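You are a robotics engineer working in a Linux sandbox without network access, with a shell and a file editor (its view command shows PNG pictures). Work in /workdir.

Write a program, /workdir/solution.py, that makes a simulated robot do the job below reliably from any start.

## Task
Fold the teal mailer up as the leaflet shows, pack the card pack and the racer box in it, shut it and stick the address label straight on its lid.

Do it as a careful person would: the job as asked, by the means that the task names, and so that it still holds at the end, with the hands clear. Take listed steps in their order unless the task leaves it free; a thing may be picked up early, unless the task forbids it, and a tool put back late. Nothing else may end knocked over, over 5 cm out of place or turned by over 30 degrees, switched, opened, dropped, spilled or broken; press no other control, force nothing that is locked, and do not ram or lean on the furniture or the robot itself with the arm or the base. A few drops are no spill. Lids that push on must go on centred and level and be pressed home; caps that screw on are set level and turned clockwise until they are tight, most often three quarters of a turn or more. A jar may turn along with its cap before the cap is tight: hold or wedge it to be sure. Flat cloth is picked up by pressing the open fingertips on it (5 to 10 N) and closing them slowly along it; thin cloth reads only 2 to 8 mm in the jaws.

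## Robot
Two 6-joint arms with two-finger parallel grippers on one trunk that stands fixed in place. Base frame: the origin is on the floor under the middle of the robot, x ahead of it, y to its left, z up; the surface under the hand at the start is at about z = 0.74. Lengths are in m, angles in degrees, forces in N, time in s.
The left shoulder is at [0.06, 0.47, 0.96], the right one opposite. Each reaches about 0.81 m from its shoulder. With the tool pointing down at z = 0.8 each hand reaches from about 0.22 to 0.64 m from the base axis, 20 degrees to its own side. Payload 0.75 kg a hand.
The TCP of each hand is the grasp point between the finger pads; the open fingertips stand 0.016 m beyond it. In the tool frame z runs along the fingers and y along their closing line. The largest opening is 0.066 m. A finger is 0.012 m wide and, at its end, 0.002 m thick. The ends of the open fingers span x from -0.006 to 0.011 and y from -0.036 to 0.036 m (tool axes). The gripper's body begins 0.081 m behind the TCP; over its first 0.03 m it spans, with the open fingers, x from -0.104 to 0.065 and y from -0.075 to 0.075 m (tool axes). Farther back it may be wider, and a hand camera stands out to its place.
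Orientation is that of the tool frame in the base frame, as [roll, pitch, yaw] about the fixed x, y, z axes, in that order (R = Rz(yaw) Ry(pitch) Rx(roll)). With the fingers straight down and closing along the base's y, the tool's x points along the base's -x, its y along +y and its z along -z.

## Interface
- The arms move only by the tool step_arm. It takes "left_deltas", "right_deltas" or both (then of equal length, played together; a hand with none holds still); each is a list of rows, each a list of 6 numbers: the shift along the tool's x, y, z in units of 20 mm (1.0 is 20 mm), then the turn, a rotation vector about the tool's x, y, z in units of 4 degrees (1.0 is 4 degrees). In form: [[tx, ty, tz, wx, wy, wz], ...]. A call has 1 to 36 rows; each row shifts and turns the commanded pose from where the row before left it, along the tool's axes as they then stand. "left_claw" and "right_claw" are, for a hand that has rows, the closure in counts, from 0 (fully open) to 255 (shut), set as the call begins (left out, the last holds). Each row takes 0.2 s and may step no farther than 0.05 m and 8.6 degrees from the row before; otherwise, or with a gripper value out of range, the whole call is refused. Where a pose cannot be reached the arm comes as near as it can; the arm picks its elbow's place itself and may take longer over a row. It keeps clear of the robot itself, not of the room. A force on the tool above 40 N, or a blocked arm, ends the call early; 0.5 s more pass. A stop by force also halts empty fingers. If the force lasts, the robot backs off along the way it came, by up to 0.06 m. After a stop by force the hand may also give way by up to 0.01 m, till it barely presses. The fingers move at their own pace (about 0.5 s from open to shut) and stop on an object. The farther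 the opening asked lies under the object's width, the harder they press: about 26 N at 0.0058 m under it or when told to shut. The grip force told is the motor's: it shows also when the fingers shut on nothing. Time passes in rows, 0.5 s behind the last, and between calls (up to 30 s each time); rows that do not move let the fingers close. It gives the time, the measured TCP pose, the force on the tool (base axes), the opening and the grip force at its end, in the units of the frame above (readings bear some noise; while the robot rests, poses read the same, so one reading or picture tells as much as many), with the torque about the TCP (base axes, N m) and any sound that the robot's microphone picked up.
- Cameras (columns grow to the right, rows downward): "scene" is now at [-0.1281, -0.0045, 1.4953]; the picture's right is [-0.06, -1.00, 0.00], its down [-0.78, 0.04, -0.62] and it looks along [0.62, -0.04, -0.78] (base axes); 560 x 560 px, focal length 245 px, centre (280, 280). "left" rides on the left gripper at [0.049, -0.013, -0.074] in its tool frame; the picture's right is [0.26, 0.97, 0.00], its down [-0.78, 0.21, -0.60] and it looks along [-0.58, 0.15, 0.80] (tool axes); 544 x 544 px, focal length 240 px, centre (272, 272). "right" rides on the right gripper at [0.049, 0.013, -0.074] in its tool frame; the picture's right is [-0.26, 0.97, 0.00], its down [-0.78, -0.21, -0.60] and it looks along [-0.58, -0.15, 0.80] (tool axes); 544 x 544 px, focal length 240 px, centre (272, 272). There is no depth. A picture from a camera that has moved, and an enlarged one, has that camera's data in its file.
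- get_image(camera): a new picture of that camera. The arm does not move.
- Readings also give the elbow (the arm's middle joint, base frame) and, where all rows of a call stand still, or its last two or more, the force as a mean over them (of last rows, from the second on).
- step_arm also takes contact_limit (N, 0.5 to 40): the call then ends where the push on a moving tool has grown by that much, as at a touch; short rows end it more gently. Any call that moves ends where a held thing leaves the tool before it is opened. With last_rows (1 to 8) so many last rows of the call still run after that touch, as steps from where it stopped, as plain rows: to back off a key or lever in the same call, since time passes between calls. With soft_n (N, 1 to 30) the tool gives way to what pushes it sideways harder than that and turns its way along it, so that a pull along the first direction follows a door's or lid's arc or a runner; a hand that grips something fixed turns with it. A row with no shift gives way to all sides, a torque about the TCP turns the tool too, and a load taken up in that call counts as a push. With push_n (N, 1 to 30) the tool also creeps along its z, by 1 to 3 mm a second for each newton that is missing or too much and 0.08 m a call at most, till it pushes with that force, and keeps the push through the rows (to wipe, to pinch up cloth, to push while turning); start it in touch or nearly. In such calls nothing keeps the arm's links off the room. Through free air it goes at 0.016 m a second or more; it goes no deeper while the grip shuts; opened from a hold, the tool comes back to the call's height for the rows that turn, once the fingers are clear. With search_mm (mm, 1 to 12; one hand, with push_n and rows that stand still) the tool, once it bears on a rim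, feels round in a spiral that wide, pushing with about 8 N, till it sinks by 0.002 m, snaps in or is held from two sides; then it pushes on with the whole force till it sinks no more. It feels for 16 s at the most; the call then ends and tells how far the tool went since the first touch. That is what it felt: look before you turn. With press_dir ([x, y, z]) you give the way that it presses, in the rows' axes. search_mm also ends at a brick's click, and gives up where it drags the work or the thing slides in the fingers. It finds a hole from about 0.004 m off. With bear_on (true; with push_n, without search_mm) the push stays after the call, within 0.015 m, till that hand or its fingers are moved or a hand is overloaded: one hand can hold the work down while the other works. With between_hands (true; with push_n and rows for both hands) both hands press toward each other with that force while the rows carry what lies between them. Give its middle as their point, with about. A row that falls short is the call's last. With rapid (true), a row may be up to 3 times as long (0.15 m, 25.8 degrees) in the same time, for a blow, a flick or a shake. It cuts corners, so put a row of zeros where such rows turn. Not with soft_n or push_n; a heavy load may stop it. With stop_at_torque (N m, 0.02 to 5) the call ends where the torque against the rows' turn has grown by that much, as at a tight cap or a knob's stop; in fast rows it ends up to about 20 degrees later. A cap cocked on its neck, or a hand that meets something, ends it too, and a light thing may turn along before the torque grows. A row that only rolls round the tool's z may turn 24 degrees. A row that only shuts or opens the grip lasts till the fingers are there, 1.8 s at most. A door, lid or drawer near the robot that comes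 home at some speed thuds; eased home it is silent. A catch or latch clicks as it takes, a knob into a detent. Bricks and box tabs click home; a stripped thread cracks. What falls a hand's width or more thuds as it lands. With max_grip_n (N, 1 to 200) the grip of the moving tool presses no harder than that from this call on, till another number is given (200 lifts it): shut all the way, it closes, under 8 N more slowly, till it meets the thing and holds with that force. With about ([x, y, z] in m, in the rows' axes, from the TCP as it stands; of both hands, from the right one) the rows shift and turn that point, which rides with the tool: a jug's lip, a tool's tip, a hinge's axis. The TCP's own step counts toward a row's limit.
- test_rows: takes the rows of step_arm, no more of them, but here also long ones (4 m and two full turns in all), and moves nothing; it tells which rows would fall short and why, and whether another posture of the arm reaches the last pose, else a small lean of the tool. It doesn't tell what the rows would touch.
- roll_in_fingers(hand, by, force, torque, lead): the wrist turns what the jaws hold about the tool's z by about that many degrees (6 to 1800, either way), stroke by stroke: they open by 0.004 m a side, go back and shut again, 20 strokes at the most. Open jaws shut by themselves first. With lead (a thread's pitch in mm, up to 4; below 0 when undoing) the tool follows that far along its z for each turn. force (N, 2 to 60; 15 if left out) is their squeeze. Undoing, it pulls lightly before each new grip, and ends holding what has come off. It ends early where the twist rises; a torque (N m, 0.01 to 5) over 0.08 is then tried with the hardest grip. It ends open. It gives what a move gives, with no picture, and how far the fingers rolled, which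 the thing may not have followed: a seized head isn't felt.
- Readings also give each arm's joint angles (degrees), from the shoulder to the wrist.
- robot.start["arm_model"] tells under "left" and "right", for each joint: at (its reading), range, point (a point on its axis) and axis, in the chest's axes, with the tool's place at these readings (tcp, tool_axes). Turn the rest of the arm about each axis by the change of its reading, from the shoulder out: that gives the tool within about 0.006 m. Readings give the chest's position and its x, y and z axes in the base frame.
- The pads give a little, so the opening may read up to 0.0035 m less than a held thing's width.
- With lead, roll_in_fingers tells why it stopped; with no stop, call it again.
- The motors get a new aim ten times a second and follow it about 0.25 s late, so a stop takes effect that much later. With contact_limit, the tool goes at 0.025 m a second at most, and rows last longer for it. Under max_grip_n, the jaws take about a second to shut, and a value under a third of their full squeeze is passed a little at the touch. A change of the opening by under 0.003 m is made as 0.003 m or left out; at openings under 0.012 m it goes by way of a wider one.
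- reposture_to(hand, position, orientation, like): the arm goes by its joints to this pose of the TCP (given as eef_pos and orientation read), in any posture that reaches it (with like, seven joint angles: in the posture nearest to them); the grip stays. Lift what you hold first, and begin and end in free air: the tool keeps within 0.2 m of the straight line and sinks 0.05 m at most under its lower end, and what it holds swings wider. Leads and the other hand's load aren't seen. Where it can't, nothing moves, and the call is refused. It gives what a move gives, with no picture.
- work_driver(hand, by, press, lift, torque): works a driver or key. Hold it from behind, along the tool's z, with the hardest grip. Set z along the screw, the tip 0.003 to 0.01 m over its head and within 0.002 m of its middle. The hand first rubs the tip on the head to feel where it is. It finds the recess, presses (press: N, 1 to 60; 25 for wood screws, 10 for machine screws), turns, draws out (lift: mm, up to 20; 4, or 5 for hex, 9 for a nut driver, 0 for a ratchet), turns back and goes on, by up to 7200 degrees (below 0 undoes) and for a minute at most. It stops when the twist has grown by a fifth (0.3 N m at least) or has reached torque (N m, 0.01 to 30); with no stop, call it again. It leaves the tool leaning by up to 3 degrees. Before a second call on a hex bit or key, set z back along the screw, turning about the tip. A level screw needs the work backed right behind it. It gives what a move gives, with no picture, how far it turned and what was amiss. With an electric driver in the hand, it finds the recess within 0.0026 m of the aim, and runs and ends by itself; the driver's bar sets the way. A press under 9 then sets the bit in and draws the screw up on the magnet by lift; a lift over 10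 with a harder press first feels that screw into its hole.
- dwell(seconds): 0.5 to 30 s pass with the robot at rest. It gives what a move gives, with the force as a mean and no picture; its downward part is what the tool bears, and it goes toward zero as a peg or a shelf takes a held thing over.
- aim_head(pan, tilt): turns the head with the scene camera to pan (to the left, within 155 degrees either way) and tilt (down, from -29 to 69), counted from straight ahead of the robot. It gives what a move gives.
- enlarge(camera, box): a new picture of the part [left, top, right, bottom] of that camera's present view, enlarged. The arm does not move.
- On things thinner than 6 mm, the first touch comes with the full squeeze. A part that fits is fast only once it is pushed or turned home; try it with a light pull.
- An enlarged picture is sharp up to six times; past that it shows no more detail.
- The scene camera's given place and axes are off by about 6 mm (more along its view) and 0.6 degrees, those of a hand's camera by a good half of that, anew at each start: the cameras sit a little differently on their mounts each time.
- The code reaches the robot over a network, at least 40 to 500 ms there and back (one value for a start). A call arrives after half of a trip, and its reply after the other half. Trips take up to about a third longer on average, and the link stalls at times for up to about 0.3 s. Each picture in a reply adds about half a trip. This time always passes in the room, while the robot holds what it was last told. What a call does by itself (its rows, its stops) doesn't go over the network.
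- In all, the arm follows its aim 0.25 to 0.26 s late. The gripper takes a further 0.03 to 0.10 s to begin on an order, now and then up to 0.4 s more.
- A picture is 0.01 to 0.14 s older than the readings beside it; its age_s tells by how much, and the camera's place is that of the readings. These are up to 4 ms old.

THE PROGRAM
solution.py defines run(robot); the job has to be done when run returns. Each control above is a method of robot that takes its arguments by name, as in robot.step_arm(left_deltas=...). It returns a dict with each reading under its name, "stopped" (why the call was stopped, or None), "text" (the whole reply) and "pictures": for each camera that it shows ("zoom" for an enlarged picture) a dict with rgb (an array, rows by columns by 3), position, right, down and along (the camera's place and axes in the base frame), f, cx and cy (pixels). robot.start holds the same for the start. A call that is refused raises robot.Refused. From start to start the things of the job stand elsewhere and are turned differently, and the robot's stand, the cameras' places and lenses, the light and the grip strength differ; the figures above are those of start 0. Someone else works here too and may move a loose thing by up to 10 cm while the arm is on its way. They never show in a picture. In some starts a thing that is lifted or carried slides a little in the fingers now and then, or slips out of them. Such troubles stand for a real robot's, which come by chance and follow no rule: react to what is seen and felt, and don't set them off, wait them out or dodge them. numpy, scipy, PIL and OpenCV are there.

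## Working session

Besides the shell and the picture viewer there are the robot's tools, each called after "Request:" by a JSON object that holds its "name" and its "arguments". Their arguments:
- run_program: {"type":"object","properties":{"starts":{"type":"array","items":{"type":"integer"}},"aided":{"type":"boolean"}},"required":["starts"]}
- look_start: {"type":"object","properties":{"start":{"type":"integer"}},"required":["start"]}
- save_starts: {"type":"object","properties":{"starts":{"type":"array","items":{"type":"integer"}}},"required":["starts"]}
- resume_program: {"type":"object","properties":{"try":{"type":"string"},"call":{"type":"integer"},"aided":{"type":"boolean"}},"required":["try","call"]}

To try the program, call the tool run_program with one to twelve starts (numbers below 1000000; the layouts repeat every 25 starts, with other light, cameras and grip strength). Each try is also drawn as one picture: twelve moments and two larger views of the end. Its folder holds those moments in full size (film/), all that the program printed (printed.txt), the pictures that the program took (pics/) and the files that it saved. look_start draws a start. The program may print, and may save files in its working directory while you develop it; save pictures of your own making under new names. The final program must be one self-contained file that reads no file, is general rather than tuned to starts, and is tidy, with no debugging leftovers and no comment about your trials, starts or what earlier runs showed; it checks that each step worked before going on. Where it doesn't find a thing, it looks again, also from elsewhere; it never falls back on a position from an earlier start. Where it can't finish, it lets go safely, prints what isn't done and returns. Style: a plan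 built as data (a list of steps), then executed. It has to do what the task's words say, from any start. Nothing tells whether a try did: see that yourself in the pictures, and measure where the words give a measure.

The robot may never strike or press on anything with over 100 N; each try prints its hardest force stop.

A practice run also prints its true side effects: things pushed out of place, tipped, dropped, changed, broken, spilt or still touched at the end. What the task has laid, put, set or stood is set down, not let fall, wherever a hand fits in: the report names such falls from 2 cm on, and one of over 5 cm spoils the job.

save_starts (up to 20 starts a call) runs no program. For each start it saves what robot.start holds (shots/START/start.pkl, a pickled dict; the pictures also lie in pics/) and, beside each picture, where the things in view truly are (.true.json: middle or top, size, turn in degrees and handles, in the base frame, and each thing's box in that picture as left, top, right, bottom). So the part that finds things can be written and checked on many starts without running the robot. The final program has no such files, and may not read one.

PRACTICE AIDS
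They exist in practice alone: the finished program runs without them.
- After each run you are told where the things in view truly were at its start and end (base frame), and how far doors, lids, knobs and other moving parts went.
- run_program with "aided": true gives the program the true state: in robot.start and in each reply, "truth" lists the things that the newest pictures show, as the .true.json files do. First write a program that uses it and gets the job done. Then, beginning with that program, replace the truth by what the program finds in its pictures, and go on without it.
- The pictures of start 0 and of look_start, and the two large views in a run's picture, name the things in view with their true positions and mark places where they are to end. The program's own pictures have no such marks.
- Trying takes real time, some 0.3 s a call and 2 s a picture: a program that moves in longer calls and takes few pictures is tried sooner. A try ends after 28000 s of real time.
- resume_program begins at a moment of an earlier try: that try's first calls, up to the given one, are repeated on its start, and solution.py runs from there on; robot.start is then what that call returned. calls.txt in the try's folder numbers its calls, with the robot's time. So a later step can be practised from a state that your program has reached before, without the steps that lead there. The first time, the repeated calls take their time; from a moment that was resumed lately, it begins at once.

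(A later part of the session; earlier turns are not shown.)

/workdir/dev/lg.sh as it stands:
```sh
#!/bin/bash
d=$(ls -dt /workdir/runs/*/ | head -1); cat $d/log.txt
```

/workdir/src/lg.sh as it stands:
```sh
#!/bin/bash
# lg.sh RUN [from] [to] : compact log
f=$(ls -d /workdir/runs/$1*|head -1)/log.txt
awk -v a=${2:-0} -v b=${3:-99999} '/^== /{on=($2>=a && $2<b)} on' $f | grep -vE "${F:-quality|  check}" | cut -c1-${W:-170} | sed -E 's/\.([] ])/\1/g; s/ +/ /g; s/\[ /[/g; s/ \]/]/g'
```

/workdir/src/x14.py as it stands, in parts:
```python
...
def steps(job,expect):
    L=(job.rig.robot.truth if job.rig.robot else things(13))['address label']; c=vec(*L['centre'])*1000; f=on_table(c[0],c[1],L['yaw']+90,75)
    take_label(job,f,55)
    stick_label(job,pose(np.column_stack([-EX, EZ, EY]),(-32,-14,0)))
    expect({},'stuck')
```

Request:
{"name": "run_program", "arguments": {"starts": [26,31,35,37,44,47,30,33], "aided": true}}

```text
start 26: the program ran to its end; ended at 1465 s after 718 calls; force stops 0; side effects: none; picture: runs/084_start26/film.png
truly, at the start (base frame, m): teal mailer middle [0.372, -0.13, 0.741], turned -55.0 degrees; card pack middle [0.248, 0.32, 0.758], turned -85.0 degrees; teal mailer inside top [0.375, -0.128, 0.743], turned -55.0 degrees; racer box middle [0.378, 0.326, 0.76], turned -92.0 degrees; address label middle [0.32, -0.432, 0.815], turned -108.0 degrees; teal mailer front wall middle [0.299, -0.181, 0.741], turned to 0.0 degrees (shut 90.0, open 0.0); teal mailer left front ear middle [0.234, -0.086, 0.741], turned to -0.0 degrees (shut 90.0, open 0.0); teal mailer left inner wall middle [0.259, 0.032, 0.741], turned to 0.0 degrees (shut 90.0, open 0.0); teal mailer left outer wall middle [0.3, -0.027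, 0.741], turned to -0.0 degrees (shut 90.0, open 0.0); teal mailer right front ear middle [0.366, -0.275, 0.741], turned to -0.0 degrees (shut 90.0, open 0.0); teal mailer left wall top middle [0.279, 0.003, 0.741], turned to 0.0 degrees (shut 90.0, open 0.0); teal mailer back wall middle [0.445, -0.079, 0.741], turned to -0.0 degrees (shut 90.0, open 0.0); teal mailer right outer wall middle [0.444, -0.233, 0.741], turned to -0.0 degrees (shut 90.0, open 0.0); teal mailer left back ear middle [0.378, 0.014, 0.741], turned to 0.0 degrees (shut 90.0, open 0.0); teal mailer right wall top middle [0.464, -0.263, 0.741], turned to 0.0 degrees (shut 90.0, open 0.0); teal mailer right back ear middle [0.509, -0.174, 0.741], turned to 0.0 degrees (shut 90.0, open 0.0)
truly, at the end (base frame, m): teal mailer middle [0.394, 0.014, 0.741], turned -89.0 degrees; card pack middle [0.248, 0.32, 0.758], turned -85.0 degrees; teal mailer inside top [0.398, 0.014, 0.743], turned -89.0 degrees; racer box middle [0.378, 0.326, 0.76], turned -92.0 degrees; address label middle [0.32, -0.432, 0.815], turned -108.0 degrees; teal mailer left lid wing middle [0.45, 0.121, 0.862], turned to 0.2 degrees (shut 90.0, open 0.0); order board middle [0.318, 0.323, 0.744], turned -88.0 degrees; teal mailer right lid wing middle [0.453, -0.091, 0.862], turned to 0.1 degrees (shut 90.0, open 0.0); label feeder middle [0.359, -0.445, 0.777], turned -108.0 degrees; teal mailer left wall top middle [0.392, 0.104, 0.807], turned to 87.2 degrees (shut 90.0, open 0.0); teal mailer right wall top middle [0.395, -0.076, 0.807], turned to 80.3 degrees (shut 90.0, open 0.0); teal mailer left outer wall middle [0.392, 0.108, 0.774], turned to 89.6 degrees (shut 90.0, open 0.0); teal mailer left inner wall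 middle [0.393, 0.101, 0.775], turned to 92.2 degrees (shut 90.0, open 0.0); teal mailer left back ear middle [0.424, 0.105, 0.773], turned to 89.5 degrees (shut 90.0, open 0.0); teal mailer right outer wall middle [0.395, -0.079, 0.774], turned to 89.6 degrees (shut 90.0, open 0.0); teal mailer tuck flap middle [0.452, 0.015, 0.945], turned to 0.0 degrees (shut 90.0, open 0.0)
truly, parts that move: teal mailer front wall turns from 90 (shut) to 0 (open) degrees: 0 at the start, -0.2 to 149.9 on the way, 90 at the end; teal mailer left front ear turns from 90 (shut) to 0 (open) degrees: -0 at the start, -40.6 to 150.9 on the way, 89.5 at the end; teal mailer left inner wall turns from 90 (shut) to 0 (open) degrees: 0 at the start, 0 to 105.3 on the way, 92.2 at the end; teal mailer left outer wall turns from 90 (shut) to 0 (open) degrees: -0 at the start, -0 to 90.4 on the way, 89.6 at the end; teal mailer right front ear turns from 90 (shut) to 0 (open) degrees: -0 at the start, -34.1 to 151.7 on the way, 89.5 at the end; teal mailer left wall top turns from 90 (shut) to 0 (open) degrees: 0 at the start, 0 to 99.7 on the way, 87.2 at the end; teal mailer back wall turns from 90 (shut) to 0 (open) degrees: -0 at the start, -0.2 to 153.3 on the way, 89.4 at the end; teal mailer right outer wall turns from 90 (shut) to 0 (open) degrees: -0 at the start, -0 to 90.4 on the way, 89.6 at the end
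pack the card pack: the card pack has been moved
pack the card pack: the card pack has been moved
pack the card pack: the card pack has been moved
pack the card pack: the card pack has been moved

start 31: the program ran to its end; ended at 1764 s after 861 calls; force stops 0; side effects: none; picture: runs/084_start31/film.png
truly, at the start (base frame, m): teal mailer middle [0.353, -0.169, 0.741], turned -39.0 degrees; card pack middle [0.346, 0.272, 0.758], turned 22.0 degrees; teal mailer inside top [0.356, -0.165, 0.743], turned -39.0 degrees; racer box middle [0.303, 0.394, 0.76], turned 15.0 degrees; address label middle [0.307, -0.506, 0.815], turned -92.0 degrees; teal mailer right inner wall middle [0.507, -0.292, 0.741], turned to 0.0 degrees (shut 90.0, open 0.0); teal mailer right wall top middle [0.479, -0.27, 0.741], turned to 0.0 degrees (shut 90.0, open 0.0); teal mailer right front ear middle [0.388, -0.309, 0.741], turned to -0.0 degrees (shut 90.0, open 0.0); teal mailer right outer wall middle [0.451, -0.248, 0.741], turned to -0.0 degrees (shut 90.0, open 0.0); teal mailer left lid wing middle [0.382, 0.035, 0.741], turned to 0.0 degrees (shut 90.0, open 0.0); label feeder middle [0.348, -0.507, 0.777], turned -92.0 degrees; teal mailer right back ear middle [0.498, -0.173, 0.741], turned to 0.0 degrees (shut 90.0, open 0.0); teal mailer left back ear middle [0.319, -0.028, 0.741], turned to 0.0 degrees (shut 90.0, open 0.0); teal mailer front wall middle [0.298, -0.238, 0.741], turned to 0.0 degrees (shut 90.0, open 0.0); teal mailer lid middle [0.464, -0.031, 0.741], turned to -0.0 degrees (shut 90.0, open 0.0); teal mailer tuck flap middle [0.517, 0.034, 0.741], turned to -0.0 degrees (shut 90.0, open 0.0)
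truly, at the end (base frame, m): teal mailer middle [0.389, 0.015, 0.741], turned -91.0 degrees; address label middle [0.307, -0.506, 0.815], turned -92.0 degrees; order board middle [0.323, 0.338, 0.744], turned 19.0 degrees; teal mailer left wall top middle [0.39, 0.105, 0.807], turned to 82.4 degrees (shut 90.0, open 0.0); teal mailer left outer wall middle [0.39, 0.108, 0.774], turned to 89.6 degrees (shut 90.0, open 0.0); teal mailer left front ear middle [0.358, 0.105, 0.773], turned to 89.5 degrees (shut 90.0, open 0.0); teal mailer left inner wall middle [0.39, 0.101, 0.775], turned to 96.9 degrees (shut 90.0, open 0.0); teal mailer left lid wing middle [0.391, 0.096, 0.78], turned to 91.6 degrees (shut 90.0, open 0.0); teal mailer right wall top middle [0.388, -0.075, 0.806], turned to 90.7 degrees (shut 90.0, open 0.0); label feeder middle [0.348, -0.507, 0.777], turned -92.0 degrees; teal mailer right outer wall middle [0.388, -0.079, 0.774], turned to 89.6 degrees (shut 90.0, open 0.0); teal mailer right front ear middle [0.356, -0.075, 0.773], turned to 89.5 degrees (shut 90.0, open 0.0); teal mailer right inner wall middle [0.388, -0.071, 0.774], turned to 88.7 degrees (shut 90.0, open 0.0); teal mailer right lid wing middle [0.389, -0.066, 0.78], turned to 92.9 degrees (shut 90.0, open 0.0); teal mailer lid middle [0.389, 0.015, 0.804], turned to 91.4 degrees (shut 90.0, open 0.0); teal mailer front wall middle [0.332, 0.016, 0.774], turned to 89.4 degrees (shut 90.0, open 0.0)
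truly, parts that move: teal mailer right inner wall turns from 90 (shut) to 0 (open) degrees: 0 at the start, -0.1 to 108.2 on the way, 88.7 at the end; teal mailer right wall top turns from 90 (shut) to 0 (open) degrees: 0 at the start, 0 to 99.4 on the way, 90.7 at the end; teal mailer right front ear turns from 90 (shut) to 0 (open) degrees: -0 at the start, -40 to 148.5 on the way, 89.5 at the end; teal mailer right outer wall turns from 90 (shut) to 0 (open) degrees: -0 at the start, -0 to 90.4 on the way, 89.6 at the end; teal mailer left lid wing turns from 90 (shut) to 0 (open) degrees: 0 at the start, 0 to 159.3 on the way, 91.6 at the end; teal mailer right back ear turns from 90 (shut) to 0 (open) degrees: 0 at the start, -49.6 to 150.7 on the way, 90 at the end; teal mailer left back ear turns from 90 (shut) to 0 (open) degrees: 0 at the start, -44.9 to 151.4 on the way, 89.5 at the end; teal mailer front wall turns from 90 (shut) to 0 (open) degrees: 0 at the start, -0.7 to 151.3 on the way, 89.4 at the end
pack the racer box: the racer box has been moved
pack the racer box: the racer box has been moved
pack the racer box: the racer box has been moved

start 35: the program ran to its end; ended at 1805 s after 904 calls; force stops 0; side effects: none; picture: runs/084_start35/film.png
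truly, at the start (base frame, m): teal mailer middle [0.321, -0.115, 0.741], turned -106.0 degrees; card pack middle [0.427, 0.266, 0.758], turned 55.0 degrees; teal mailer inside top [0.325, -0.117, 0.743], turned -106.0 degrees; racer box middle [0.325, 0.346, 0.76], turned 48.0 degrees; address label middle [0.358, -0.453, 0.815], turned -82.0 degrees; teal mailer right back ear middle [0.374, -0.25, 0.741], turned to 0.0 degrees (shut 90.0, open 0.0); teal mailer right outer wall middle [0.287, -0.237, 0.741], turned to -0.0 degrees (shut 90.0, open 0.0); teal mailer back wall middle [0.407, -0.14, 0.741], turned to -0.0 degrees (shut 90.0, open 0.0); teal mailer right wall top middle [0.277, -0.271, 0.741], turned to 0.0 degrees (shut 90.0, open 0.0); teal mailer right lid wing middle [0.462, -0.266, 0.741], turned to 0.0 degrees (shut 90.0, open 0.0); teal mailer right inner wall middle [0.267, -0.305, 0.741], turned to 0.0 degrees (shut 90.0, open 0.0); teal mailer lid middle [0.491, -0.164, 0.741], turned to -0.0 degrees (shut 90.0, open 0.0); teal mailer left inner wall middle [0.375, 0.074, 0.741], turned to 0.0 degrees (shut 90.0, open 0.0); teal mailer right front ear middle [0.205, -0.202, 0.741], turned to -0.0 degrees (shut 90.0, open 0.0); teal mailer left wall top middle [0.366, 0.04, 0.741], turned to 0.0 degrees (shut 90.0, open 0.0); teal mailer front wall middle [0.236, -0.091, 0.741], turned to 0.0 degrees (shut 90.0, open 0.0)
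truly, at the end (base frame, m): teal mailer middle [0.398, 0.017, 0.741], turned -91.0 degrees; address label middle [0.401, 0.015, 0.806], turned -89.0 degrees; order board middle [0.372, 0.309, 0.744], turned 52.0 degrees; teal mailer left wall top middle [0.4, 0.108, 0.807], turned to 83.5 degrees (shut 90.0, open 0.0); label feeder middle [0.399, -0.447, 0.777], turned -82.0 degrees; teal mailer left outer wall middle [0.4, 0.111, 0.774], turned to 89.6 degrees (shut 90.0, open 0.0); teal mailer left lid wing middle [0.401, 0.1, 0.78], turned to 89.3 degrees (shut 90.0, open 0.0); teal mailer left inner wall middle [0.4, 0.104, 0.775], turned to 95.8 degrees (shut 90.0, open 0.0); teal mailer right wall top middle [0.397, -0.073, 0.806], turned to 93.0 degrees (shut 90.0, open 0.0); teal mailer right outer wall middle [0.397, -0.076, 0.774], turned to 89.6 degrees (shut 90.0, open 0.0); teal mailer right lid wing middle [0.398, -0.065, 0.78], turned to 89.1 degrees (shut 90.0, open 0.0); teal mailer right inner wall middle [0.397, -0.069, 0.774], turned to 86.4 degrees (shut 90.0, open 0.0); teal mailer lid middle [0.399, 0.017, 0.804], turned to 91.5 degrees (shut 90.0, open 0.0); teal mailer front wall middle [0.342, 0.018, 0.774], turned to 89.4 degrees (shut 90.0, open 0.0); teal mailer tuck flap middle [0.345, 0.018, 0.773], turned to 88.1 degrees (shut 90.0, open 0.0); teal mailer back wall middle [0.454, 0.017, 0.774], turned to 90.9 degrees (shut 90.0, open 0.0)
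truly, parts that move: teal mailer right back ear turns from 90 (shut) to 0 (open) degrees: 0 at the start, -50.8 to 150.3 on the way, 89.5 at the end; teal mailer right outer wall turns from 90 (shut) to 0 (open) degrees: -0 at the start, -0 to 90.4 on the way, 89.6 at the end; teal mailer back wall turns from 90 (shut) to 0 (open) degrees: -0 at the start, -0.4 to 153.8 on the way, 90.9 at the end; teal mailer right wall top turns from 90 (shut) to 0 (open) degrees: 0 at the start, 0 to 99.7 on the way, 93 at the end; teal mailer right lid wing turns from 90 (shut) to 0 (open) degrees: 0 at the start, 0 to 155.6 on the way, 89.1 at the end; teal mailer right inner wall turns from 90 (shut) to 0 (open) degrees: 0 at the start, 0 to 105.2 on the way, 86.4 at the end; teal mailer lid turns from 90 (shut) to 0 (open) degrees: -0 at the start, -2.8 to 91.5 on the way, 91.5 at the end; teal mailer left inner wall turns from 90 (shut) to 0 (open) degrees: 0 at the start, -0.1 to 107.5 on the way, 95.8 at the end
pack the card pack: the left hand cannot reach [396. -35. 870.]

start 37: the program ran to its end; ended at 1477 s after 835 calls; force stops 0; side effects: none; picture: runs/084_start37/film.png
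truly, at the start (base frame, m): teal mailer middle [0.328, -0.115, 0.741], turned -82.0 degrees; card pack middle [0.395, 0.355, 0.758], turned 162.0 degrees; teal mailer inside top [0.332, -0.114, 0.743], turned -82.0 degrees; racer box middle [0.349, 0.233, 0.76], turned 155.0 degrees; address label middle [0.23, -0.413, 0.815], turned -113.0 degrees; label feeder middle [0.269, -0.429, 0.777], turned -113.0 degrees; teal mailer left inner wall middle [0.3, 0.08, 0.741], turned to 0.0 degrees (shut 90.0, open 0.0); teal mailer left wall top middle [0.305, 0.045, 0.741], turned to 0.0 degrees (shut 90.0, open 0.0); teal mailer left outer wall middle [0.31, 0.01, 0.741], turned to -0.0 degrees (shut 90.0, open 0.0); teal mailer left back ear middle [0.398, 0.012, 0.741], turned to 0.0 degrees (shut 90.0, open 0.0); teal mailer left front ear middle [0.225, -0.014, 0.741], turned to -0.0 degrees (shut 90.0, open 0.0); teal mailer right inner wall middle [0.356, -0.31, 0.741], turned to 0.0 degrees (shut 90.0, open 0.0); teal mailer left lid wing middle [0.487, 0.015, 0.741], turned to 0.0 degrees (shut 90.0, open 0.0); teal mailer right wall top middle [0.351, -0.275, 0.741], turned to 0.0 degrees (shut 90.0, open 0.0); teal mailer back wall middle [0.416, -0.102, 0.741], turned to -0.0 degrees (shut 90.0, open 0.0); order board middle [0.37, 0.289, 0.744], turned 159.0 degrees
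truly, at the end (base frame, m): teal mailer middle [0.383, 0.028, 0.741], turned -87.0 degrees; card pack middle [0.386, 0.006, 0.752], turned 93.0 degrees; teal mailer inside top [0.387, 0.028, 0.743], turned -87.0 degrees; racer box middle [0.382, 0.064, 0.754], turned -174.0 degrees; address label middle [0.23, -0.413, 0.815], turned -113.0 degrees; teal mailer left lid wing middle [0.422, 0.121, 0.864], turned to 68.8 degrees (shut 90.0, open 0.0); order board middle [0.374, 0.295, 0.744], turned 161.0 degrees; teal mailer left wall top middle [0.379, 0.118, 0.806], turned to 92.7 degrees (shut 90.0, open 0.0); label feeder middle [0.269, -0.429, 0.777], turned -113.0 degrees; teal mailer right lid wing middle [0.454, -0.075, 0.861], turned to -3.0 degrees (shut 90.0, open 0.0); teal mailer left outer wall middle [0.378, 0.122, 0.774], turned to 89.6 degrees (shut 90.0, open 0.0); teal mailer left back ear middle [0.41, 0.12, 0.773], turned to 89.5 degrees (shut 90.0, open 0.0); teal mailer left inner wall middle [0.379, 0.114, 0.774], turned to 86.7 degrees (shut 90.0, open 0.0); teal mailer tuck flap middle [0.435, 0.031, 0.933], turned to 59.1 degrees (shut 90.0, open 0.0); teal mailer right wall top middle [0.387, -0.062, 0.807], turned to 82.8 degrees (shut 90.0, open 0.0); teal mailer lid middle [0.448, 0.031, 0.861], turned to -8.6 degrees (shut 90.0, open 0.0)
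truly, parts that move: teal mailer left inner wall turns from 90 (shut) to 0 (open) degrees: 0 at the start, -0.1 to 108.8 on the way, 86.7 at the end; teal mailer left wall top turns from 90 (shut) to 0 (open) degrees: 0 at the start, -0.1 to 99.5 on the way, 92.7 at the end; teal mailer left outer wall turns from 90 (shut) to 0 (open) degrees: -0 at the start, -0 to 90.4 on the way, 89.6 at the end; teal mailer left back ear turns from 90 (shut) to 0 (open) degrees: 0 at the start, -47 to 153.4 on the way, 89.5 at the end; teal mailer left front ear turns from 90 (shut) to 0 (open) degrees: -0 at the start, -39.9 to 148.1 on the way, 89.5 at the end; teal mailer right inner wall turns from 90 (shut) to 0 (open) degrees: 0 at the start, 0 to 109.5 on the way, 96.5 at the end; teal mailer left lid wing turns from 90 (shut) to 0 (open) degrees: 0 at the start, 0 to 119 on the way, 68.8 at the end; teal mailer right wall top turns from 90 (shut) to 0 (open) degrees: 0 at the start, 0 to 99.5 on the way, 82.8 at the end

start 44: the program ran to its end; ended at 1737 s after 1019 calls; force stops 0; side effects: none; picture: runs/084_start44/film.png
truly, at the start (base frame, m): teal mailer middle [0.38, -0.087, 0.741], turned -150.0 degrees; card pack middle [0.326, 0.238, 0.758], turned 2.0 degrees; teal mailer inside top [0.382, -0.09, 0.743], turned -150.0 degrees; racer box middle [0.329, 0.368, 0.76], turned -5.0 degrees; address label middle [0.321, -0.386, 0.815], turned -105.0 degrees; teal mailer left front ear middle [0.436, 0.046, 0.741], turned to -0.0 degrees (shut 90.0, open 0.0); teal mailer front wall middle [0.336, -0.01, 0.741], turned to 0.0 degrees (shut 90.0, open 0.0); order board middle [0.328, 0.308, 0.744], turned -1.0 degrees; teal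 mailer right front ear middle [0.236, -0.068, 0.741], turned to -0.0 degrees (shut 90.0, open 0.0); teal mailer left outer wall middle [0.489, -0.024, 0.741], turned to -0.0 degrees (shut 90.0, open 0.0); teal mailer left wall top middle [0.52, -0.006, 0.741], turned to 0.0 degrees (shut 90.0, open 0.0); teal mailer right outer wall middle [0.27, -0.149, 0.741], turned to -0.0 degrees (shut 90.0, open 0.0); teal mailer right wall top middle [0.239, -0.167, 0.741], turned to 0.0 degrees (shut 90.0, open 0.0); teal mailer left inner wall middle [0.551, 0.011, 0.741], turned to 0.0 degrees (shut 90.0, open 0.0); teal mailer right inner wall middle [0.209, -0.185, 0.741], turned to 0.0 degrees (shut 90.0, open 0.0); teal mailer right back ear middle [0.323, -0.22, 0.741], turned to 0.0 degrees (shut 90.0, open 0.0)
truly, at the end (base frame, m): address label middle [0.392, 0.018, 0.806], turned -88.0 degrees; label feeder middle [0.361, -0.397, 0.777], turned -105.0 degrees; order board middle [0.328, 0.309, 0.744], turned -1.0 degrees; teal mailer left wall top middle [0.391, 0.11, 0.807], turned to 89.1 degrees (shut 90.0, open 0.0); teal mailer left outer wall middle [0.391, 0.114, 0.774], turned to 89.6 degrees (shut 90.0, open 0.0); teal mailer left lid wing middle [0.392, 0.102, 0.78], turned to 89.1 degrees (shut 90.0, open 0.0); teal mailer left inner wall middle [0.391, 0.106, 0.775], turned to 90.3 degrees (shut 90.0, open 0.0); teal mailer right wall top middle [0.387, -0.07, 0.806], turned to 91.7 degrees (shut 90.0, open 0.0); teal mailer right outer wall middle [0.387, -0.073, 0.774], turned to 89.6 degrees (shut 90.0, open 0.0); teal mailer right lid wing middle [0.388, -0.062, 0.78], turned to 89.0 degrees (shut 90.0, open 0.0); teal mailer right inner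 wall middle [0.387, -0.066, 0.774], turned to 87.7 degrees (shut 90.0, open 0.0); teal mailer lid middle [0.389, 0.02, 0.804], turned to 91.5 degrees (shut 90.0, open 0.0); teal mailer front wall middle [0.332, 0.021, 0.774], turned to 89.4 degrees (shut 90.0, open 0.0); teal mailer tuck flap middle [0.335, 0.021, 0.773], turned to 88.1 degrees (shut 90.0, open 0.0); teal mailer back wall middle [0.445, 0.019, 0.774], turned to 90.9 degrees (shut 90.0, open 0.0); yellow towel middle [0.654, 0.425, 0.763], its own corners [[0.556, 0.378, 0.743], [0.681, 0.407, 0.743], [0.724, 0.511, 0.743], [0.516, 0.435, 0.743]], 26% lying open
truly, parts that move: teal mailer left front ear turns from 90 (shut) to 0 (open) degrees: -0 at the start, -41.1 to 146.1 on the way, 89.5 at the end; teal mailer front wall turns from 90 (shut) to 0 (open) degrees: 0 at the start, -0.8 to 150.9 on the way, 89.4 at the end; teal mailer right front ear turns from 90 (shut) to 0 (open) degrees: -0 at the start, -38.4 to 145.7 on the way, 89.5 at the end; teal mailer left outer wall turns from 90 (shut) to 0 (open) degrees: -0 at the start, -0.1 to 90.4 on the way, 89.6 at the end; teal mailer left wall top turns from 90 (shut) to 0 (open) degrees: 0 at the start, 0 to 99.6 on the way, 89.1 at the end; teal mailer right outer wall turns from 90 (shut) to 0 (open) degrees: -0 at the start, -0 to 90.4 on the way, 89.6 at the end; teal mailer right wall top turns from 90 (shut) to 0 (open) degrees: 0 at the start, 0 to 99.5 on the way, 91.7 at the end; teal mailer left inner wall turns from 90 (shut) to 0 (open) degrees: 0 at the start, 0 to 99 on the way, 90.3 at the end
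pack the racer box: the racer box has been moved
pack the racer box: the racer box has been moved
pack the racer box: the racer box has been moved

start 47: the program ran to its end; ended at 1850 s after 1215 calls; force stops 0; side effects: none; picture: runs/084_start47/film.png
truly, at the start (base frame, m): teal mailer middle [0.344, -0.056, 0.741], turned -139.0 degrees; card pack middle [0.339, 0.321, 0.758], turned -102.0 degrees; teal mailer inside top [0.347, -0.059, 0.743], turned -139.0 degrees; racer box middle [0.465, 0.287, 0.76], turned -109.0 degrees; address label middle [0.373, -0.387, 0.815], turned -68.0 degrees; order board middle [0.407, 0.302, 0.744], turned -105.0 degrees; teal mailer left front ear middle [0.372, 0.086, 0.741], turned to -0.0 degrees (shut 90.0, open 0.0); teal mailer right back ear middle [0.316, -0.198, 0.741], turned to -0.0 degrees (shut 90.0, open 0.0); teal mailer right outer wall middle [0.25, -0.14, 0.742], turned to 0.0 degrees (shut 90.0, open 0.0); teal mailer back wall middle [0.403, -0.123, 0.741], turned to -0.0 degrees (shut 90.0, open 0.0); teal mailer right wall top middle [0.223, -0.163, 0.742], turned to -0.0 degrees (shut 90.0, open 0.0); teal mailer left inner wall middle [0.492, 0.074, 0.742], turned to 0.0 degrees (shut 90.0, open 0.0); teal mailer left wall top middle [0.466, 0.051, 0.742], turned to 0.0 degrees (shut 90.0, open 0.0); teal mailer right lid wing middle [0.381, -0.259, 0.741], turned to 0.0 degrees (shut 90.0, open 0.0); teal mailer right inner wall middle [0.196, -0.187, 0.741], turned to -0.0 degrees (shut 90.0, open 0.0); teal mailer left outer wall middle [0.439, 0.027, 0.741], turned to 0.0 degrees (shut 90.0, open 0.0)
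truly, at the end (base frame, m): address label middle [0.398, 0.005, 0.806], turned -87.0 degrees; teal mailer lid middle [0.394, 0.008, 0.804], turned to 91.5 degrees (shut 90.0, open 0.0); teal mailer back wall middle [0.449, 0.008, 0.774], turned to 90.9 degrees (shut 90.0, open 0.0); teal mailer left wall top middle [0.393, 0.098, 0.807], turned to 87.7 degrees (shut 90.0, open 0.0); teal mailer right wall top middle [0.393, -0.083, 0.806], turned to 93.0 degrees (shut 90.0, open 0.0); teal mailer left lid wing middle [0.395, 0.09, 0.78], turned to 89.1 degrees (shut 90.0, open 0.0); teal mailer right lid wing middle [0.395, -0.075, 0.78], turned to 89.1 degrees (shut 90.0, open 0.0); teal mailer left inner wall middle [0.393, 0.094, 0.775], turned to 91.6 degrees (shut 90.0, open 0.0); teal mailer right inner wall middle [0.393, -0.079, 0.774], turned to 86.3 degrees (shut 90.0, open 0.0); teal mailer tuck flap middle [0.339, 0.007, 0.773], turned to 88.1 degrees (shut 90.0, open 0.0); teal mailer front wall middle [0.336, 0.007, 0.774], turned to 89.4 degrees (shut 90.0, open 0.0); teal mailer left outer wall middle [0.393, 0.101, 0.774], turned to 89.6 degrees (shut 90.0, open 0.0); teal mailer right outer wall middle [0.393, -0.086, 0.774], turned to 89.6 degrees (shut 90.0, open 0.0); label feeder middle [0.411, -0.372, 0.777], turned -68.0 degrees; order board middle [0.407, 0.302, 0.744], turned -105.0 degrees; leaflet middle [0.851, -0.147, 0.873], turned -85.0 degrees
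truly, parts that move: teal mailer left front ear turns from 90 (shut) to 0 (open) degrees: -0 at the start, -41.7 to 146.3 on the way, 89.5 at the end; teal mailer right back ear turns from 90 (shut) to 0 (open) degrees: -0 at the start, -47 to 150.6 on the way, 89.5 at the end; teal mailer right outer wall turns from 90 (shut) to 0 (open) degrees: 0 at the start, 0 to 90.4 on the way, 89.6 at the end; teal mailer back wall turns from 90 (shut) to 0 (open) degrees: -0 at the start, -0.2 to 152.8 on the way, 90.9 at the end; teal mailer right wall top turns from 90 (shut) to 0 (open) degrees: -0 at the start, -0.1 to 99.5 on the way, 93 at the end; teal mailer left inner wall turns from 90 (shut) to 0 (open) degrees: 0 at the start, 0 to 108.7 on the way, 91.6 at the end; teal mailer left wall top turns from 90 (shut) to 0 (open) degrees: 0 at the start, 0 to 99.2 on the way, 87.7 at the end; teal mailer right lid wing turns from 90 (shut) to 0 (open) degrees: 0 at the start, 0 to 154.4 on the way, 89.1 at the end
fold the front wall: reposture_to was refused: it found no way there; nothing moved
press the label down: the left hand cannot reach [436.   7. 881.]
the left hand cannot reach [437.   7. 872.]
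the left hand cannot reach [437.   7. 869.]
the left hand cannot reach [463.  32. 885.]
press the label down: the left hand cannot reach [436.   6. 881.]
the left hand cannot reach [435.   6. 867.]
the left hand cannot reach [435.   6. 863.]
the left hand cannot reach [460.  31. 876.]
press the label down: the left hand cannot reach [435.   6. 881.]
the left hand cannot reach [436.   7. 870.]
the left hand cannot reach [436.   7. 867.]
the left hand cannot reach [461.  33. 882.]
press the label down: the left hand cannot reach [431.  32. 887.]
the left hand cannot reach [436.  11. 891.]
the left hand cannot reach [436.  11. 884.]
the left hand cannot reach [467.  41. 899.]
the left hand cannot reach [436.  11. 891.]
the left hand cannot reach [436.  11. 885.]
the left hand cannot reach [467.  41. 899.]

start 30: the program ran to its end; ended at 1587 s after 792 calls; force stops 0; side effects: none; picture: runs/084_start30/film.png
truly, at the start (base frame, m): teal mailer middle [0.348, -0.025, 0.741], turned -57.0 degrees; card pack middle [0.404, 0.353, 0.758], turned 23.0 degrees; teal mailer inside top [0.352, -0.023, 0.743], turned -57.0 degrees; racer box middle [0.36, 0.475, 0.76], turned 16.0 degrees; address label middle [0.227, -0.384, 0.815], turned -113.0 degrees; label feeder middle [0.265, -0.4, 0.777], turned -113.0 degrees; order board middle [0.38, 0.419, 0.744], turned 20.0 degrees; teal mailer left lid wing middle [0.438, 0.161, 0.741], turned to 0.0 degrees (shut 90.0, open 0.0); teal mailer left back ear middle [0.359, 0.119, 0.741], turned to 0.0 degrees (shut 90.0, open 0.0); red t-shirt middle [0.653, -0.541, 0.772], its own corners (two of the hem, then the upper outer ends) [[0.574, -0.545, 0.741], [0.646, -0.537, 0.741], [0.702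, -0.639, 0.741], [0.598, -0.464, 0.741]], the middle of its top edge [0.737, -0.564, 0.745], 20% lying open; teal mailer tuck flap middle [0.566, 0.118, 0.741], turned to -0.0 degrees (shut 90.0, open 0.0); teal mailer lid middle [0.496, 0.072, 0.741], turned to -0.0 degrees (shut 90.0, open 0.0); yellow towel middle [0.654, 0.525, 0.763], its own corners [[0.556, 0.478, 0.743], [0.681, 0.507, 0.743], [0.724, 0.611, 0.743], [0.516, 0.535, 0.743]], 26% lying open; teal mailer left inner wall middle [0.24, 0.14, 0.741], turned to 0.0 degrees (shut 90.0, open 0.0); teal mailer right inner wall middle [0.457, -0.19, 0.741], turned to 0.0 degrees (shut 90.0, open 0.0); teal mailer left wall top middle [0.26, 0.11, 0.741], turned to 0.0 degrees (shut 90.0, open 0.0)
truly, at the end (base frame, m): teal mailer middle [0.392, 0.016, 0.741], turned -90.0 degrees; address label middle [0.227, -0.384, 0.815], turned -113.0 degrees; label feeder middle [0.265, -0.4, 0.777], turned -113.0 degrees; teal mailer left wall top middle [0.392, 0.106, 0.806], turned to 93.1 degrees (shut 90.0, open 0.0); order board middle [0.38, 0.419, 0.744], turned 20.0 degrees; teal mailer left outer wall middle [0.392, 0.11, 0.774], turned to 89.6 degrees (shut 90.0, open 0.0); teal mailer left lid wing middle [0.394, 0.099, 0.78], turned to 89.1 degrees (shut 90.0, open 0.0); teal mailer left inner wall middle [0.392, 0.103, 0.774], turned to 86.3 degrees (shut 90.0, open 0.0); teal mailer right wall top middle [0.392, -0.074, 0.807], turned to 84.3 degrees (shut 90.0, open 0.0); teal mailer right outer wall middle [0.392, -0.077, 0.774], turned to 89.6 degrees (shut 90.0, open 0.0); teal mailer right lid wing middle [0.394, -0.066, 0.78], turned to 89.1 degrees (shut 90.0, open 0.0); teal mailer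 right inner wall middle [0.392, -0.07, 0.775], turned to 95.0 degrees (shut 90.0, open 0.0); teal mailer lid middle [0.393, 0.016, 0.804], turned to 91.5 degrees (shut 90.0, open 0.0); teal mailer front wall middle [0.335, 0.016, 0.774], turned to 89.4 degrees (shut 90.0, open 0.0); teal mailer tuck flap middle [0.339, 0.016, 0.773], turned to 88.1 degrees (shut 90.0, open 0.0); teal mailer back wall middle [0.448, 0.016, 0.774], turned to 90.9 degrees (shut 90.0, open 0.0)
truly, parts that move: teal mailer left lid wing turns from 90 (shut) to 0 (open) degrees: 0 at the start, 0 to 155 on the way, 89.1 at the end; teal mailer left back ear turns from 90 (shut) to 0 (open) degrees: 0 at the start, -44.1 to 149.8 on the way, 89.5 at the end; teal mailer tuck flap turns from 90 (shut) to 0 (open) degrees: -0 at the start, -0 to 124.1 on the way, 88.1 at the end; teal mailer lid turns from 90 (shut) to 0 (open) degrees: -0 at the start, -3 to 91.5 on the way, 91.5 at the end; teal mailer left inner wall turns from 90 (shut) to 0 (open) degrees: 0 at the start, 0 to 99.3 on the way, 86.3 at the end; teal mailer right inner wall turns from 90 (shut) to 0 (open) degrees: 0 at the start, -0.2 to 109.8 on the way, 95 at the end; teal mailer left wall top turns from 90 (shut) to 0 (open) degrees: 0 at the start, 0 to 99.5 on the way, 93.1 at the end; teal mailer left outer wall turns from 90 (shut) to 0 (open) degrees: -0 at the start, -0 to 90.4 on the way, 89.6 at the end
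pack the racer box: the racer box has been moved
press the label down: the left hand cannot reach [505. -68. 867.]
press the label down: the left hand cannot reach [474. -32. 867.]
press the label down: the left hand cannot reach [484. -69. 867.]
press the label down: the left hand cannot reach [482. -70. 867.]

start 33: the program ran to its end; ended at 1879 s after 885 calls; force stops 0; side effects: none; picture: runs/084_start33/film.png
truly, at the start (base frame, m): teal mailer middle [0.303, 0.025, 0.742], turned -74.0 degrees; card pack middle [0.294, 0.286, 0.759], turned -24.0 degrees; teal mailer inside top [0.306, 0.026, 0.743], turned -74.0 degrees; racer box middle [0.354, 0.401, 0.76], turned -31.0 degrees; address label middle [0.227, -0.453, 0.815], turned -92.0 degrees; teal mailer right front ear middle [0.249, -0.11, 0.742], turned to -0.0 degrees (shut 90.0, open 0.0); teal mailer right outer wall middle [0.337, -0.097, 0.742], turned to -0.0 degrees (shut 90.0, open 0.0); teal mailer right wall top middle [0.346, -0.131, 0.742], turned to -0.0 degrees (shut 90.0, open 0.0); teal mailer front wall middle [0.217, 0.001, 0.742], turned to -0.0 degrees (shut 90.0, open 0.0); teal mailer right inner wall middle [0.356, -0.165, 0.742], turned to -0.0 degrees (shut 90.0, open 0.0); teal mailer right back ear middle [0.418, -0.062, 0.741], turned to 0.0 degrees (shut 90.0, open 0.0); teal mailer left back ear middle [0.356, 0.159, 0.741], turned to 0.0 degrees (shut 90.0, open 0.0); order board middle [0.326, 0.348, 0.745], turned -27.0 degrees; teal mailer left inner wall middle [0.249, 0.214, 0.742], turned to -0.0 degrees (shut 90.0, open 0.0); teal mailer left wall top middle [0.259, 0.18, 0.742], turned to -0.0 degrees (shut 90.0, open 0.0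); teal mailer back wall middle [0.388, 0.049, 0.741], turned to 0.0 degrees (shut 90.0, open 0.0)
truly, at the end (base frame, m): teal mailer middle [0.386, 0.023, 0.741], turned -91.0 degrees; card pack middle [0.385, -0.003, 0.752], turned -92.0 degrees; teal mailer inside top [0.39, 0.023, 0.743], turned -91.0 degrees; racer box middle [0.386, 0.057, 0.754], turned 179.0 degrees; address label middle [0.227, -0.453, 0.815], turned -92.0 degrees; teal mailer left lid wing middle [0.418, 0.105, 0.861], turned to 88.4 degrees (shut 90.0, open 0.0); order board middle [0.331, 0.348, 0.744], turned -25.0 degrees; teal mailer left wall top middle [0.387, 0.113, 0.806], turned to 90.7 degrees (shut 90.0, open 0.0); teal mailer right lid wing middle [0.417, -0.068, 0.861], turned to 70.6 degrees (shut 90.0, open 0.0); teal mailer left outer wall middle [0.387, 0.116, 0.774], turned to 89.6 degrees (shut 90.0, open 0.0); label feeder middle [0.268, -0.454, 0.777], turned -92.0 degrees; teal mailer left front ear middle [0.356, 0.113, 0.773], turned to 89.5 degrees (shut 90.0, open 0.0); teal mailer left inner wall middle [0.387, 0.109, 0.774], turned to 88.6 degrees (shut 90.0, open 0.0); teal mailer left back ear middle [0.419, 0.112, 0.773], turned to 89.5 degrees (shut 90.0, open 0.0); teal mailer tuck flap middle [0.415, 0.022, 0.93], turned to 59.1 degrees (shut 90.0, open 0.0); teal mailer right wall top middle [0.384, -0.067, 0.807], turned to 87.1 degrees (shut 90.0, open 0.0)
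truly, parts that move: teal mailer right front ear turns from 90 (shut) to 0 (open) degrees: -0 at the start, -40.1 to 148.6 on the way, 89.5 at the end; teal mailer right outer wall turns from 90 (shut) to 0 (open) degrees: -0 at the start, -0 to 90.4 on the way, 89.6 at the end; teal mailer right wall top turns from 90 (shut) to 0 (open) degrees: -0 at the start, -0 to 99.6 on the way, 87.1 at the end; teal mailer front wall turns from 90 (shut) to 0 (open) degrees: -0 at the start, -0.2 to 151.3 on the way, 89.9 at the end; teal mailer right inner wall turns from 90 (shut) to 0 (open) degrees: -0 at the start, -0.1 to 99.2 on the way, 92.2 at the end; teal mailer right back ear turns from 90 (shut) to 0 (open) degrees: 0 at the start, -52.5 to 151.6 on the way, 89.5 at the end; teal mailer left back ear turns from 90 (shut) to 0 (open) degrees: 0 at the start, -46.7 to 152 on the way, 89.5 at the end; teal mailer left inner wall turns from 90 (shut) to 0 (open) degrees: -0 at the start, -0 to 99.4 on the way, 88.6 at the end
```

```bash
cd /workdir/src; cat > steps.sh <<'EOF'
#!/bin/bash
# steps.sh RUN : one line of step names per start
for d in /workdir/runs/$1*; do echo -n "$(basename $d | sed 's/.*start//'): "; grep -E '^== |SETBACK|GAVE UP|DONE|STOP|Error' $d/log.txt | sed -E 's/^== ([0-9]+) t[0-9]+ r[0-9]+ /\1 /; s/slide the mailer into place for the .*/s/; s/ #.*//; s/ the / /g; s/ as a handle//; s/ wall over.*//; s/ wall home//; s/ of lid//; s/fold //; s/^STOP [0-9]+ .*held thing.*/slip/; s/^SETBACK .*/!/; s/ off its.*//; s/ on lid//; s/left/L/; s/right/R/' | awk 'NR>4' | sed -E 's/^[0-9]+ s$/s/' | tr '\n' ',' | cut -c1-900; echo; done
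EOF
chmod +x steps.sh; ./steps.sh 084
```

```text
26: s,s,s,s,124 raise L back ear,157 back wall,s,s,s,219 back wall,s,s,275 raise L front ear,307 front wall,s,350 L ears in,378 roll L side,434 press L side,s,466 R ears in,494 roll R side,544 roll R side,slip,slip,593 press R side,s,624 pack card pack,!,648 pack card pack,!,672 pack card pack,!,696 pack card pack,!,GAVE UP dev limit,

30: s,s,s,107 raise L back ear,137 back wall,s,s,185 back wall,s,229 raise L front ear,262 front wall,s,304 L ears in,332 roll L side,slip,slip,396 press L side,s,422 R ears in,450 roll R side,slip,507 press R side,s,538 pack card pack,575 pack racer box,!,597 pack racer box,633 tuck flap,658 L wing,693 R wing,727 shut lid,766 press label down,!,772 press label down,!,778 press label down,!,784 press label down,!,GAVE UP could not press label down,

31: s,s,s,108 raise L back ear,139 back wall,s,s,s,195 back wall,s,s,254 raise L front ear,285 front wall,s,323 L ears in,349 roll L side,slip,slip,413 press L side,s,444 R ears in,472 roll R side,slip,529 press R side,s,559 pack card pack,599 pack racer box,!,621 pack racer box,!,641 pack racer box,!,657 pack racer box,s,714 tuck flap,739 L wing,slip,780 R wing,slip,821 shut lid,860 press label down,ValueError: matmul: Input operand 1 does not have enough dimensions (has 0, gufunc core with signature (n?,k),(k,m?)->(n?,m?) requires 1),

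33: s,s,s,105 raise L back ear,138 back wall,s,s,s,199 back wall,s,s,260 raise L front ear,287 front wall,s,330 L ears in,357 roll L side,slip,slip,421 press L side,s,449 R ears in,477 roll R side,slip,slip,535 press R side,s,562 pack card pack,597 pack racer box,s,655 tuck flap,681 L wing,714 L wing,741 L wing,768 R wing,802 R wing,829 R wing,856 R wing,GAVE UP could not R wing,

35: s,s,93 raise L back ear,124 back wall,s,s,s,186 back wall,s,s,247 raise L front ear,279 front wall,s,322 L ears in,350 roll L side,slip,412 press L side,s,444 R ears in,470 roll R side,slip,527 press R side,s,556 pack card pack,!,592 pack racer box,s,649 tuck flap,672 L wing,slip,713 R wing,749 shut lid,slip,798 take label,818 lay label,848 press label down,DONE 904 1803.2 2148,

37: s,78 raise L back ear,s,125 back wall,s,s,s,s,202 back wall,s,s,s,s,292 raise L front ear,325 front wall,s,365 L ears in,392 roll L side,slip,453 press L side,s,486 R ears in,514 roll R side,565 press R side,s,597 pack card pack,634 pack racer box,s,693 tuck flap,718 L wing,752 L wing,779 L wing,806 L wing,GAVE UP could not L wing,

44: s,s,s,s,s,136 raise L back ear,169 back wall,s,s,s,232 back wall,s,s,291 raise L front ear,323 front wall,s,366 L ears in,394 roll L side,slip,slip,457 press L side,s,489 R ears in,517 roll R side,slip,slip,575 press R side,s,605 pack card pack,640 pack racer box,!,659 pack racer box,!,676 pack racer box,!,694 pack racer box,s,750 tuck flap,776 L wing,811 L wing,slip,843 R wing,879 shut lid,920 take label,939 lay label,963 press label down,DONE 1019 1736.8 2120,

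47: s,s,s,s,s,137 raise L back ear,s,182 back wall,s,s,s,245 back wall,s,s,s,317 raise L front ear,350 front wall,!,s,396 L ears in,424 roll L side,slip,484 press L side,s,517 R ears in,544 roll R side,slip,599 press R side,s,630 pack card pack,669 pack racer box,s,728 tuck flap,754 L wing,790 R wing,826 R wing,852 R wing,879 R wing,905 shut lid,slip,950 take label,970 lay label,1001 press label down,!,1056 press label down,!,1110 press label down,!,1160 press label down,!,GAVE UP could not press label down,
```

```bash
cd /workdir/src; export F="quality|  check|say|jump"; echo 26; ./lg.sh 084_start26 624 672; echo 31; ./lg.sh 084_start31 599 714; ./lg.sh 084_start31 821; echo 44; ./lg.sh 084_start44 640 750; echo 30;  ./lg.sh 084_start30 575 633;  ./lg.sh 084_start30 727 772; grep -h jump ../runs/084_start{26,31,44,30}/log.txt | grep -v "teal mailer" | head -0
```

```text
26
== 624 t1278 r1462 pack the card pack #0.0
 thing 627 card [252 320 749] 4 err [4 1.6 0] -0.5
 thing 634 card [253 320 749] 5 err [4.7 1.8 0] -0.0 0.38 [0.83 0.5]
 thing 638 card [253 320 749] 5 err [4.6 1.8 0] 0.1 0.15 [0.13 0.07]
SETBACK the card pack has been moved
look 645 [394 12 1] [0 -2 -0] low=89 row=89 rwt=90/80
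 thing 648 card [252 320 749] 4 err [4.2 2 0] -0.8
== 648 t1321 r1499 pack the card pack #0.25
 thing 651 card [254 318 749] 10 err [5.4 -0.3 0] 5.7
 thing 657 card [254 318 749] 10 err [5.9 -0.2 0] 5.5 0.4 [0.53 0.24]
 thing 662 card [252 317 749] 12 err [4.2 -0.8 0] 7.3 0.12 [1.79 1.87]
SETBACK the card pack has been moved
look 669 [394 12 1] [0 -2 -0] low=89 row=89 rwt=90/80
 thing 672 card [256 319 749] 6 err [7.8 1.3 0] 1.1
31
== 599 t1190 r1351 pack the racer box #0.0
 thing 602 racer [301 400 749] 16 err [-1.8 1.4 0] 1.3
 thing 607 racer [304 399 749] 15 err [0.8 0.7 0] 0.3 0.58 [2.62 1.01]
 thing 611 racer [336 408 749] 16 err [33.4 9.9 0] 0.7 0.71 [33.83 0.47]
SETBACK the racer box has been moved
look 618 [394 -10 -1] [0 4 0] low=89 lwt=90/82 row=89
 thing 621 racer [301 400 749] 15 err [-2.5 1.8 0] -0.5
== 621 t1239 r1392 pack the racer box #0.25
 thing 624 racer [300 400 749] 15 err [-2.7 1.5 0] -0.5
 thing 628 racer [303 399 749] 16 err [0.3 0.6 0] 0.4 0.59 [3.2 0.91]
 thing 631 racer [335 407 749] 11 err [32.3 8.6 0] -4.8 0.65 [32.98 5.26]
SETBACK the racer box has been moved
look 638 [394 -10 -1] [0 4 0] low=89 lwt=90/82 row=89
 thing 641 racer [299 399 749] 16 err [-3.8 0.8 0] 1.1
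== 641 t1282 r1429 pack the racer box #0.5
 thing 644 racer [502 386 804] -32 err [198.5 -12.7 54.8] -46.8
 thing 648 racer [545 415 804] 106 err [241.9 16.3 54.8] -89.6 0.6 [52.22 42.81]
SETBACK the racer box has been moved
look 654 [394 -10 -1] [0 4 0] low=89 lwt=90/82 row=89
 thing 657 racer [300 400 749] 17 err [-2.7 1.4 0] 1.6
== 657 t1305 r1455 pack the racer box #0.75
 thing 660 racer [300 400 749] 15 err [-3 1.5 0] -0.2
 thing 665 racer [304 399 749] 16 err [0.6 0.6 0] 0.9 0.59 [3.67 1.04]
 thing 670 racer [307 399 749] 17 err [3.4 1.2 0] 2.0 0.44 [2.85 1.08]
 thing 678 racer [380 25 829] -1 err [-0.9 -0.6 0.8] 0.9 0.61 [-4.16 0 3.19] [5.24 0.05]
look 692 [394 -9 -1] [0 4 0] low=89 lwt=90/82 liw=90/98 row=89
 thing 695 racer [398 26 743] -1 err [1.3 -0.2 0] 0.6
== 695 t1382 r1528 slide the mailer into place for the lid #0.0
look 714 [393 19 0] [-1 4 0] low=89 lwt=90/82 liw=90/98 row=89
== 821 t1675 r1947 shut the lid #0.0
insist [5.9 -2.8 14] [-0 -0 -6]
insist [-4.2 -0.3 -0] [1.7 -0.8 -2.3]
insist [0.9 -0.2 -0.3] [-0.2 0.6 -1.8]
insist [3.1 -1.2 0.4] [-0 -0 -4]
insist [2.3 -0.5 5.6] [2 -2.1 -5.4]
insist [0.5 0.1 0.2] [1.5 -0.7 -2.9]
insist [2.6 1.1 1.4] [1.5 -0.7 -2.9]
insist [2.3 0.9 1.2] [2 -0.2 -2.3]
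insist [1.7 1 0.3] [2.5 0.2 -1.8]
look 859 [387 19 -1] [-2 4 0] l=91 low=88 lwt=90/82 liw=90/97 lw=90 row=89 rw=88/93
 thing 860 addre [502 -60 808] 31 err [196.9 442.4 -7.5] 32.7 0.69
== 860 t1760 r2071 press the label down #0.0
 thing 861 addre [398 19 808] 8 err [92.7 521.7 -7.5] 9.6 -0.97
Traceback (most recent call last):
 File "solution.py", line 2171, in run
 try: f(restore(CK, robot) if CK else Job(Spy(robot)))
 File "solution.py", line 2203, in run
 try: achieve(job, plan[job.index])
 File "solution.py", line 2090, in achieve
 step.act(job, int(attempts))
 File "solution.py", line 2013, in <lambda>
 return lambda job, attempts: action(job, *arguments)
 File "solution.py", line 1940, in press_label
 frame = job.mailer.frame @ label_on_lid(job)
ValueError: matmul: Input operand 1 does not have enough dimensions (has 0, gufunc core with signature (n?,k),(k,m?)->(n?,m?) requires 1)
44
== 640 t1064 r1246 pack the racer box #0.0
 thing 643 racer [569 379 774] 64 err [237.1 12.3 24.9] 69.1
 thing 650 racer [623 418 774] 41 err [290.8 51.5 24.9] 45.7 1.2 [66.47 23.39]
SETBACK the racer box has been moved
look 656 [394 -11 -0] [3 -2 -0] low=89 row=89
 thing 659 racer [331 367 749] -5 err [-0.7 0.3 0] 0.3
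== 659 t1098 r1283 pack the racer box #0.25
 thing 662 racer [584 382 758] 124 err [251.9 15.8 9.4] -51.2
 thing 667 racer [587 441 758] 128 err [255.3 74.6 9.4] -46.6 1.1 [58.9 4.67]
SETBACK the racer box has been moved
look 673 [394 -11 -0] [3 -2 -0] low=89 row=89
 thing 676 racer [332 367 749] -6 err [-0.4 0.3 0] -1.0
== 676 t1120 r1311 pack the racer box #0.5
 thing 679 racer [331 367 749] -5 err [-0.9 0.3 0] 0.7
 thing 684 racer [351 365 749] -4 err [18.7 -1.1 0] 1.4 0.65 [19.73 0.7]
SETBACK the racer box has been moved
look 691 [394 -12 -0] [3 -3 -0] low=89 row=89
 thing 694 racer [334 366 749] -5 err [1.6 -0.2 0] 0.3
== 694 t1160 r1350 pack the racer box #0.75
 thing 697 racer [332 367 749] -5 err [-0.7 0.3 0] 0.4
 thing 702 racer [340 366 749] -4 err [8 -0.3 0] 0.9 0.62 [8.74 0.55]
 thing 707 racer [345 366 749] -7 err [12.6 -0.4 0] -2.1 0.39 [4.55 3.04]
 thing 715 racer [369 23 824] 0 err [-2.1 1.3 2.5] -2.0 0.51 [-14.14 0 1.02] [14.17 4.58]
look 730 [394 -11 -0] [3 -2 -0] low=89 row=88
 thing 733 racer [398 23 743] 2 err [0.9 -0.8 0] 0.0
== 733 t1227 r1416 slide the mailer into place for the lid #0.0
look 750 [392 20 -0] [3 -2 1] low=89 row=89
30
== 575 t1110 r1311 pack the racer box #0.0
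 thing 578 racer [352 478 749] 16 err [-5.3 -0.1 0] -0.5
 thing 583 racer [354 477 749] 17 err [-3.4 -1.2 0] 1.3 0.69 [2.24 1.86]
 thing 588 racer [213 457 749] 90 err [-165.8 29.2 0] 72.6 -0.03 [141.78 72.33]
SETBACK the racer box has been moved
look 594 [394 19 0] [-3 3 0] low=89 row=89 rwt=90/82 riw=90/97
 thing 597 racer [377 429 749] 17 err [-2.4 0.9 0] -0.5
== 597 t1150 r1354 pack the racer box #0.25
 thing 600 racer [376 428 749] 15 err [-3.2 0.9 0] -2.2
 thing 605 racer [379 428 749] 18 err [-0.4 0.8 0] 0.4 0.72 [2.8 2.54]
 thing 607 racer [392 433 749] 18 err [13.5 5.1 0] 1.0 0.75 [14.5 0.67]
 thing 615 racer [364 50 831] 0 err [-3.4 -0.2 6] -0.1 0.53 [-19.64 0 7.1] [20.88 7]
look 630 [395 18 -0] [-3 2 -0] low=89 row=89 rwt=90/82 riw=90/97
 thing 633 racer [399 52 743] -1 err [-0.2 0 0] -1.2
== 727 t1474 r1794 shut the lid #0.0
insist [4.2 -1.7 12.9] [-0 -0 -6]
insist [-1.6 0.5 1.5] [0.7 0.2 -2.2]
insist [4.3 -0.4 1.8] [-0 -0 -4]
insist [2.1 1.4 5.3] [1.8 -1.1 -4.5]
insist [1.9 0.3 1.8] [0.6 1.5 -1.3]
insist [1.8 0 1] [0.8 1.8 -0.6]
insist [3.4 0.2 1.5] [0.8 1.8 -0.6]
insist [2.4 0.3 0.8] [2.3 1.2 -0.8]
insist [1.3 0.2 1.5] [3.3 0.8 -1.1]
look 765 [388 17 0] [-4 1 0] l=91 low=88 lw=89 row=90 rwt=90/84 rw=88
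 thing 766 addre [496 -62 808] -37 err [272.4 321 -7.5] -14.0 0.69
== 766 t1560 r1926 press the label down #0.0
 thing 767 addre [496 -61 808] -37 err [272.4 321.5 -7.5] -14.0 0.69
SETBACK the left hand cannot reach [505 -68 867]
look 772 [388 17 0] [-4 1 0] l=91? low=88 lw=89 row=90 rwt=90/84 rw=88?
```

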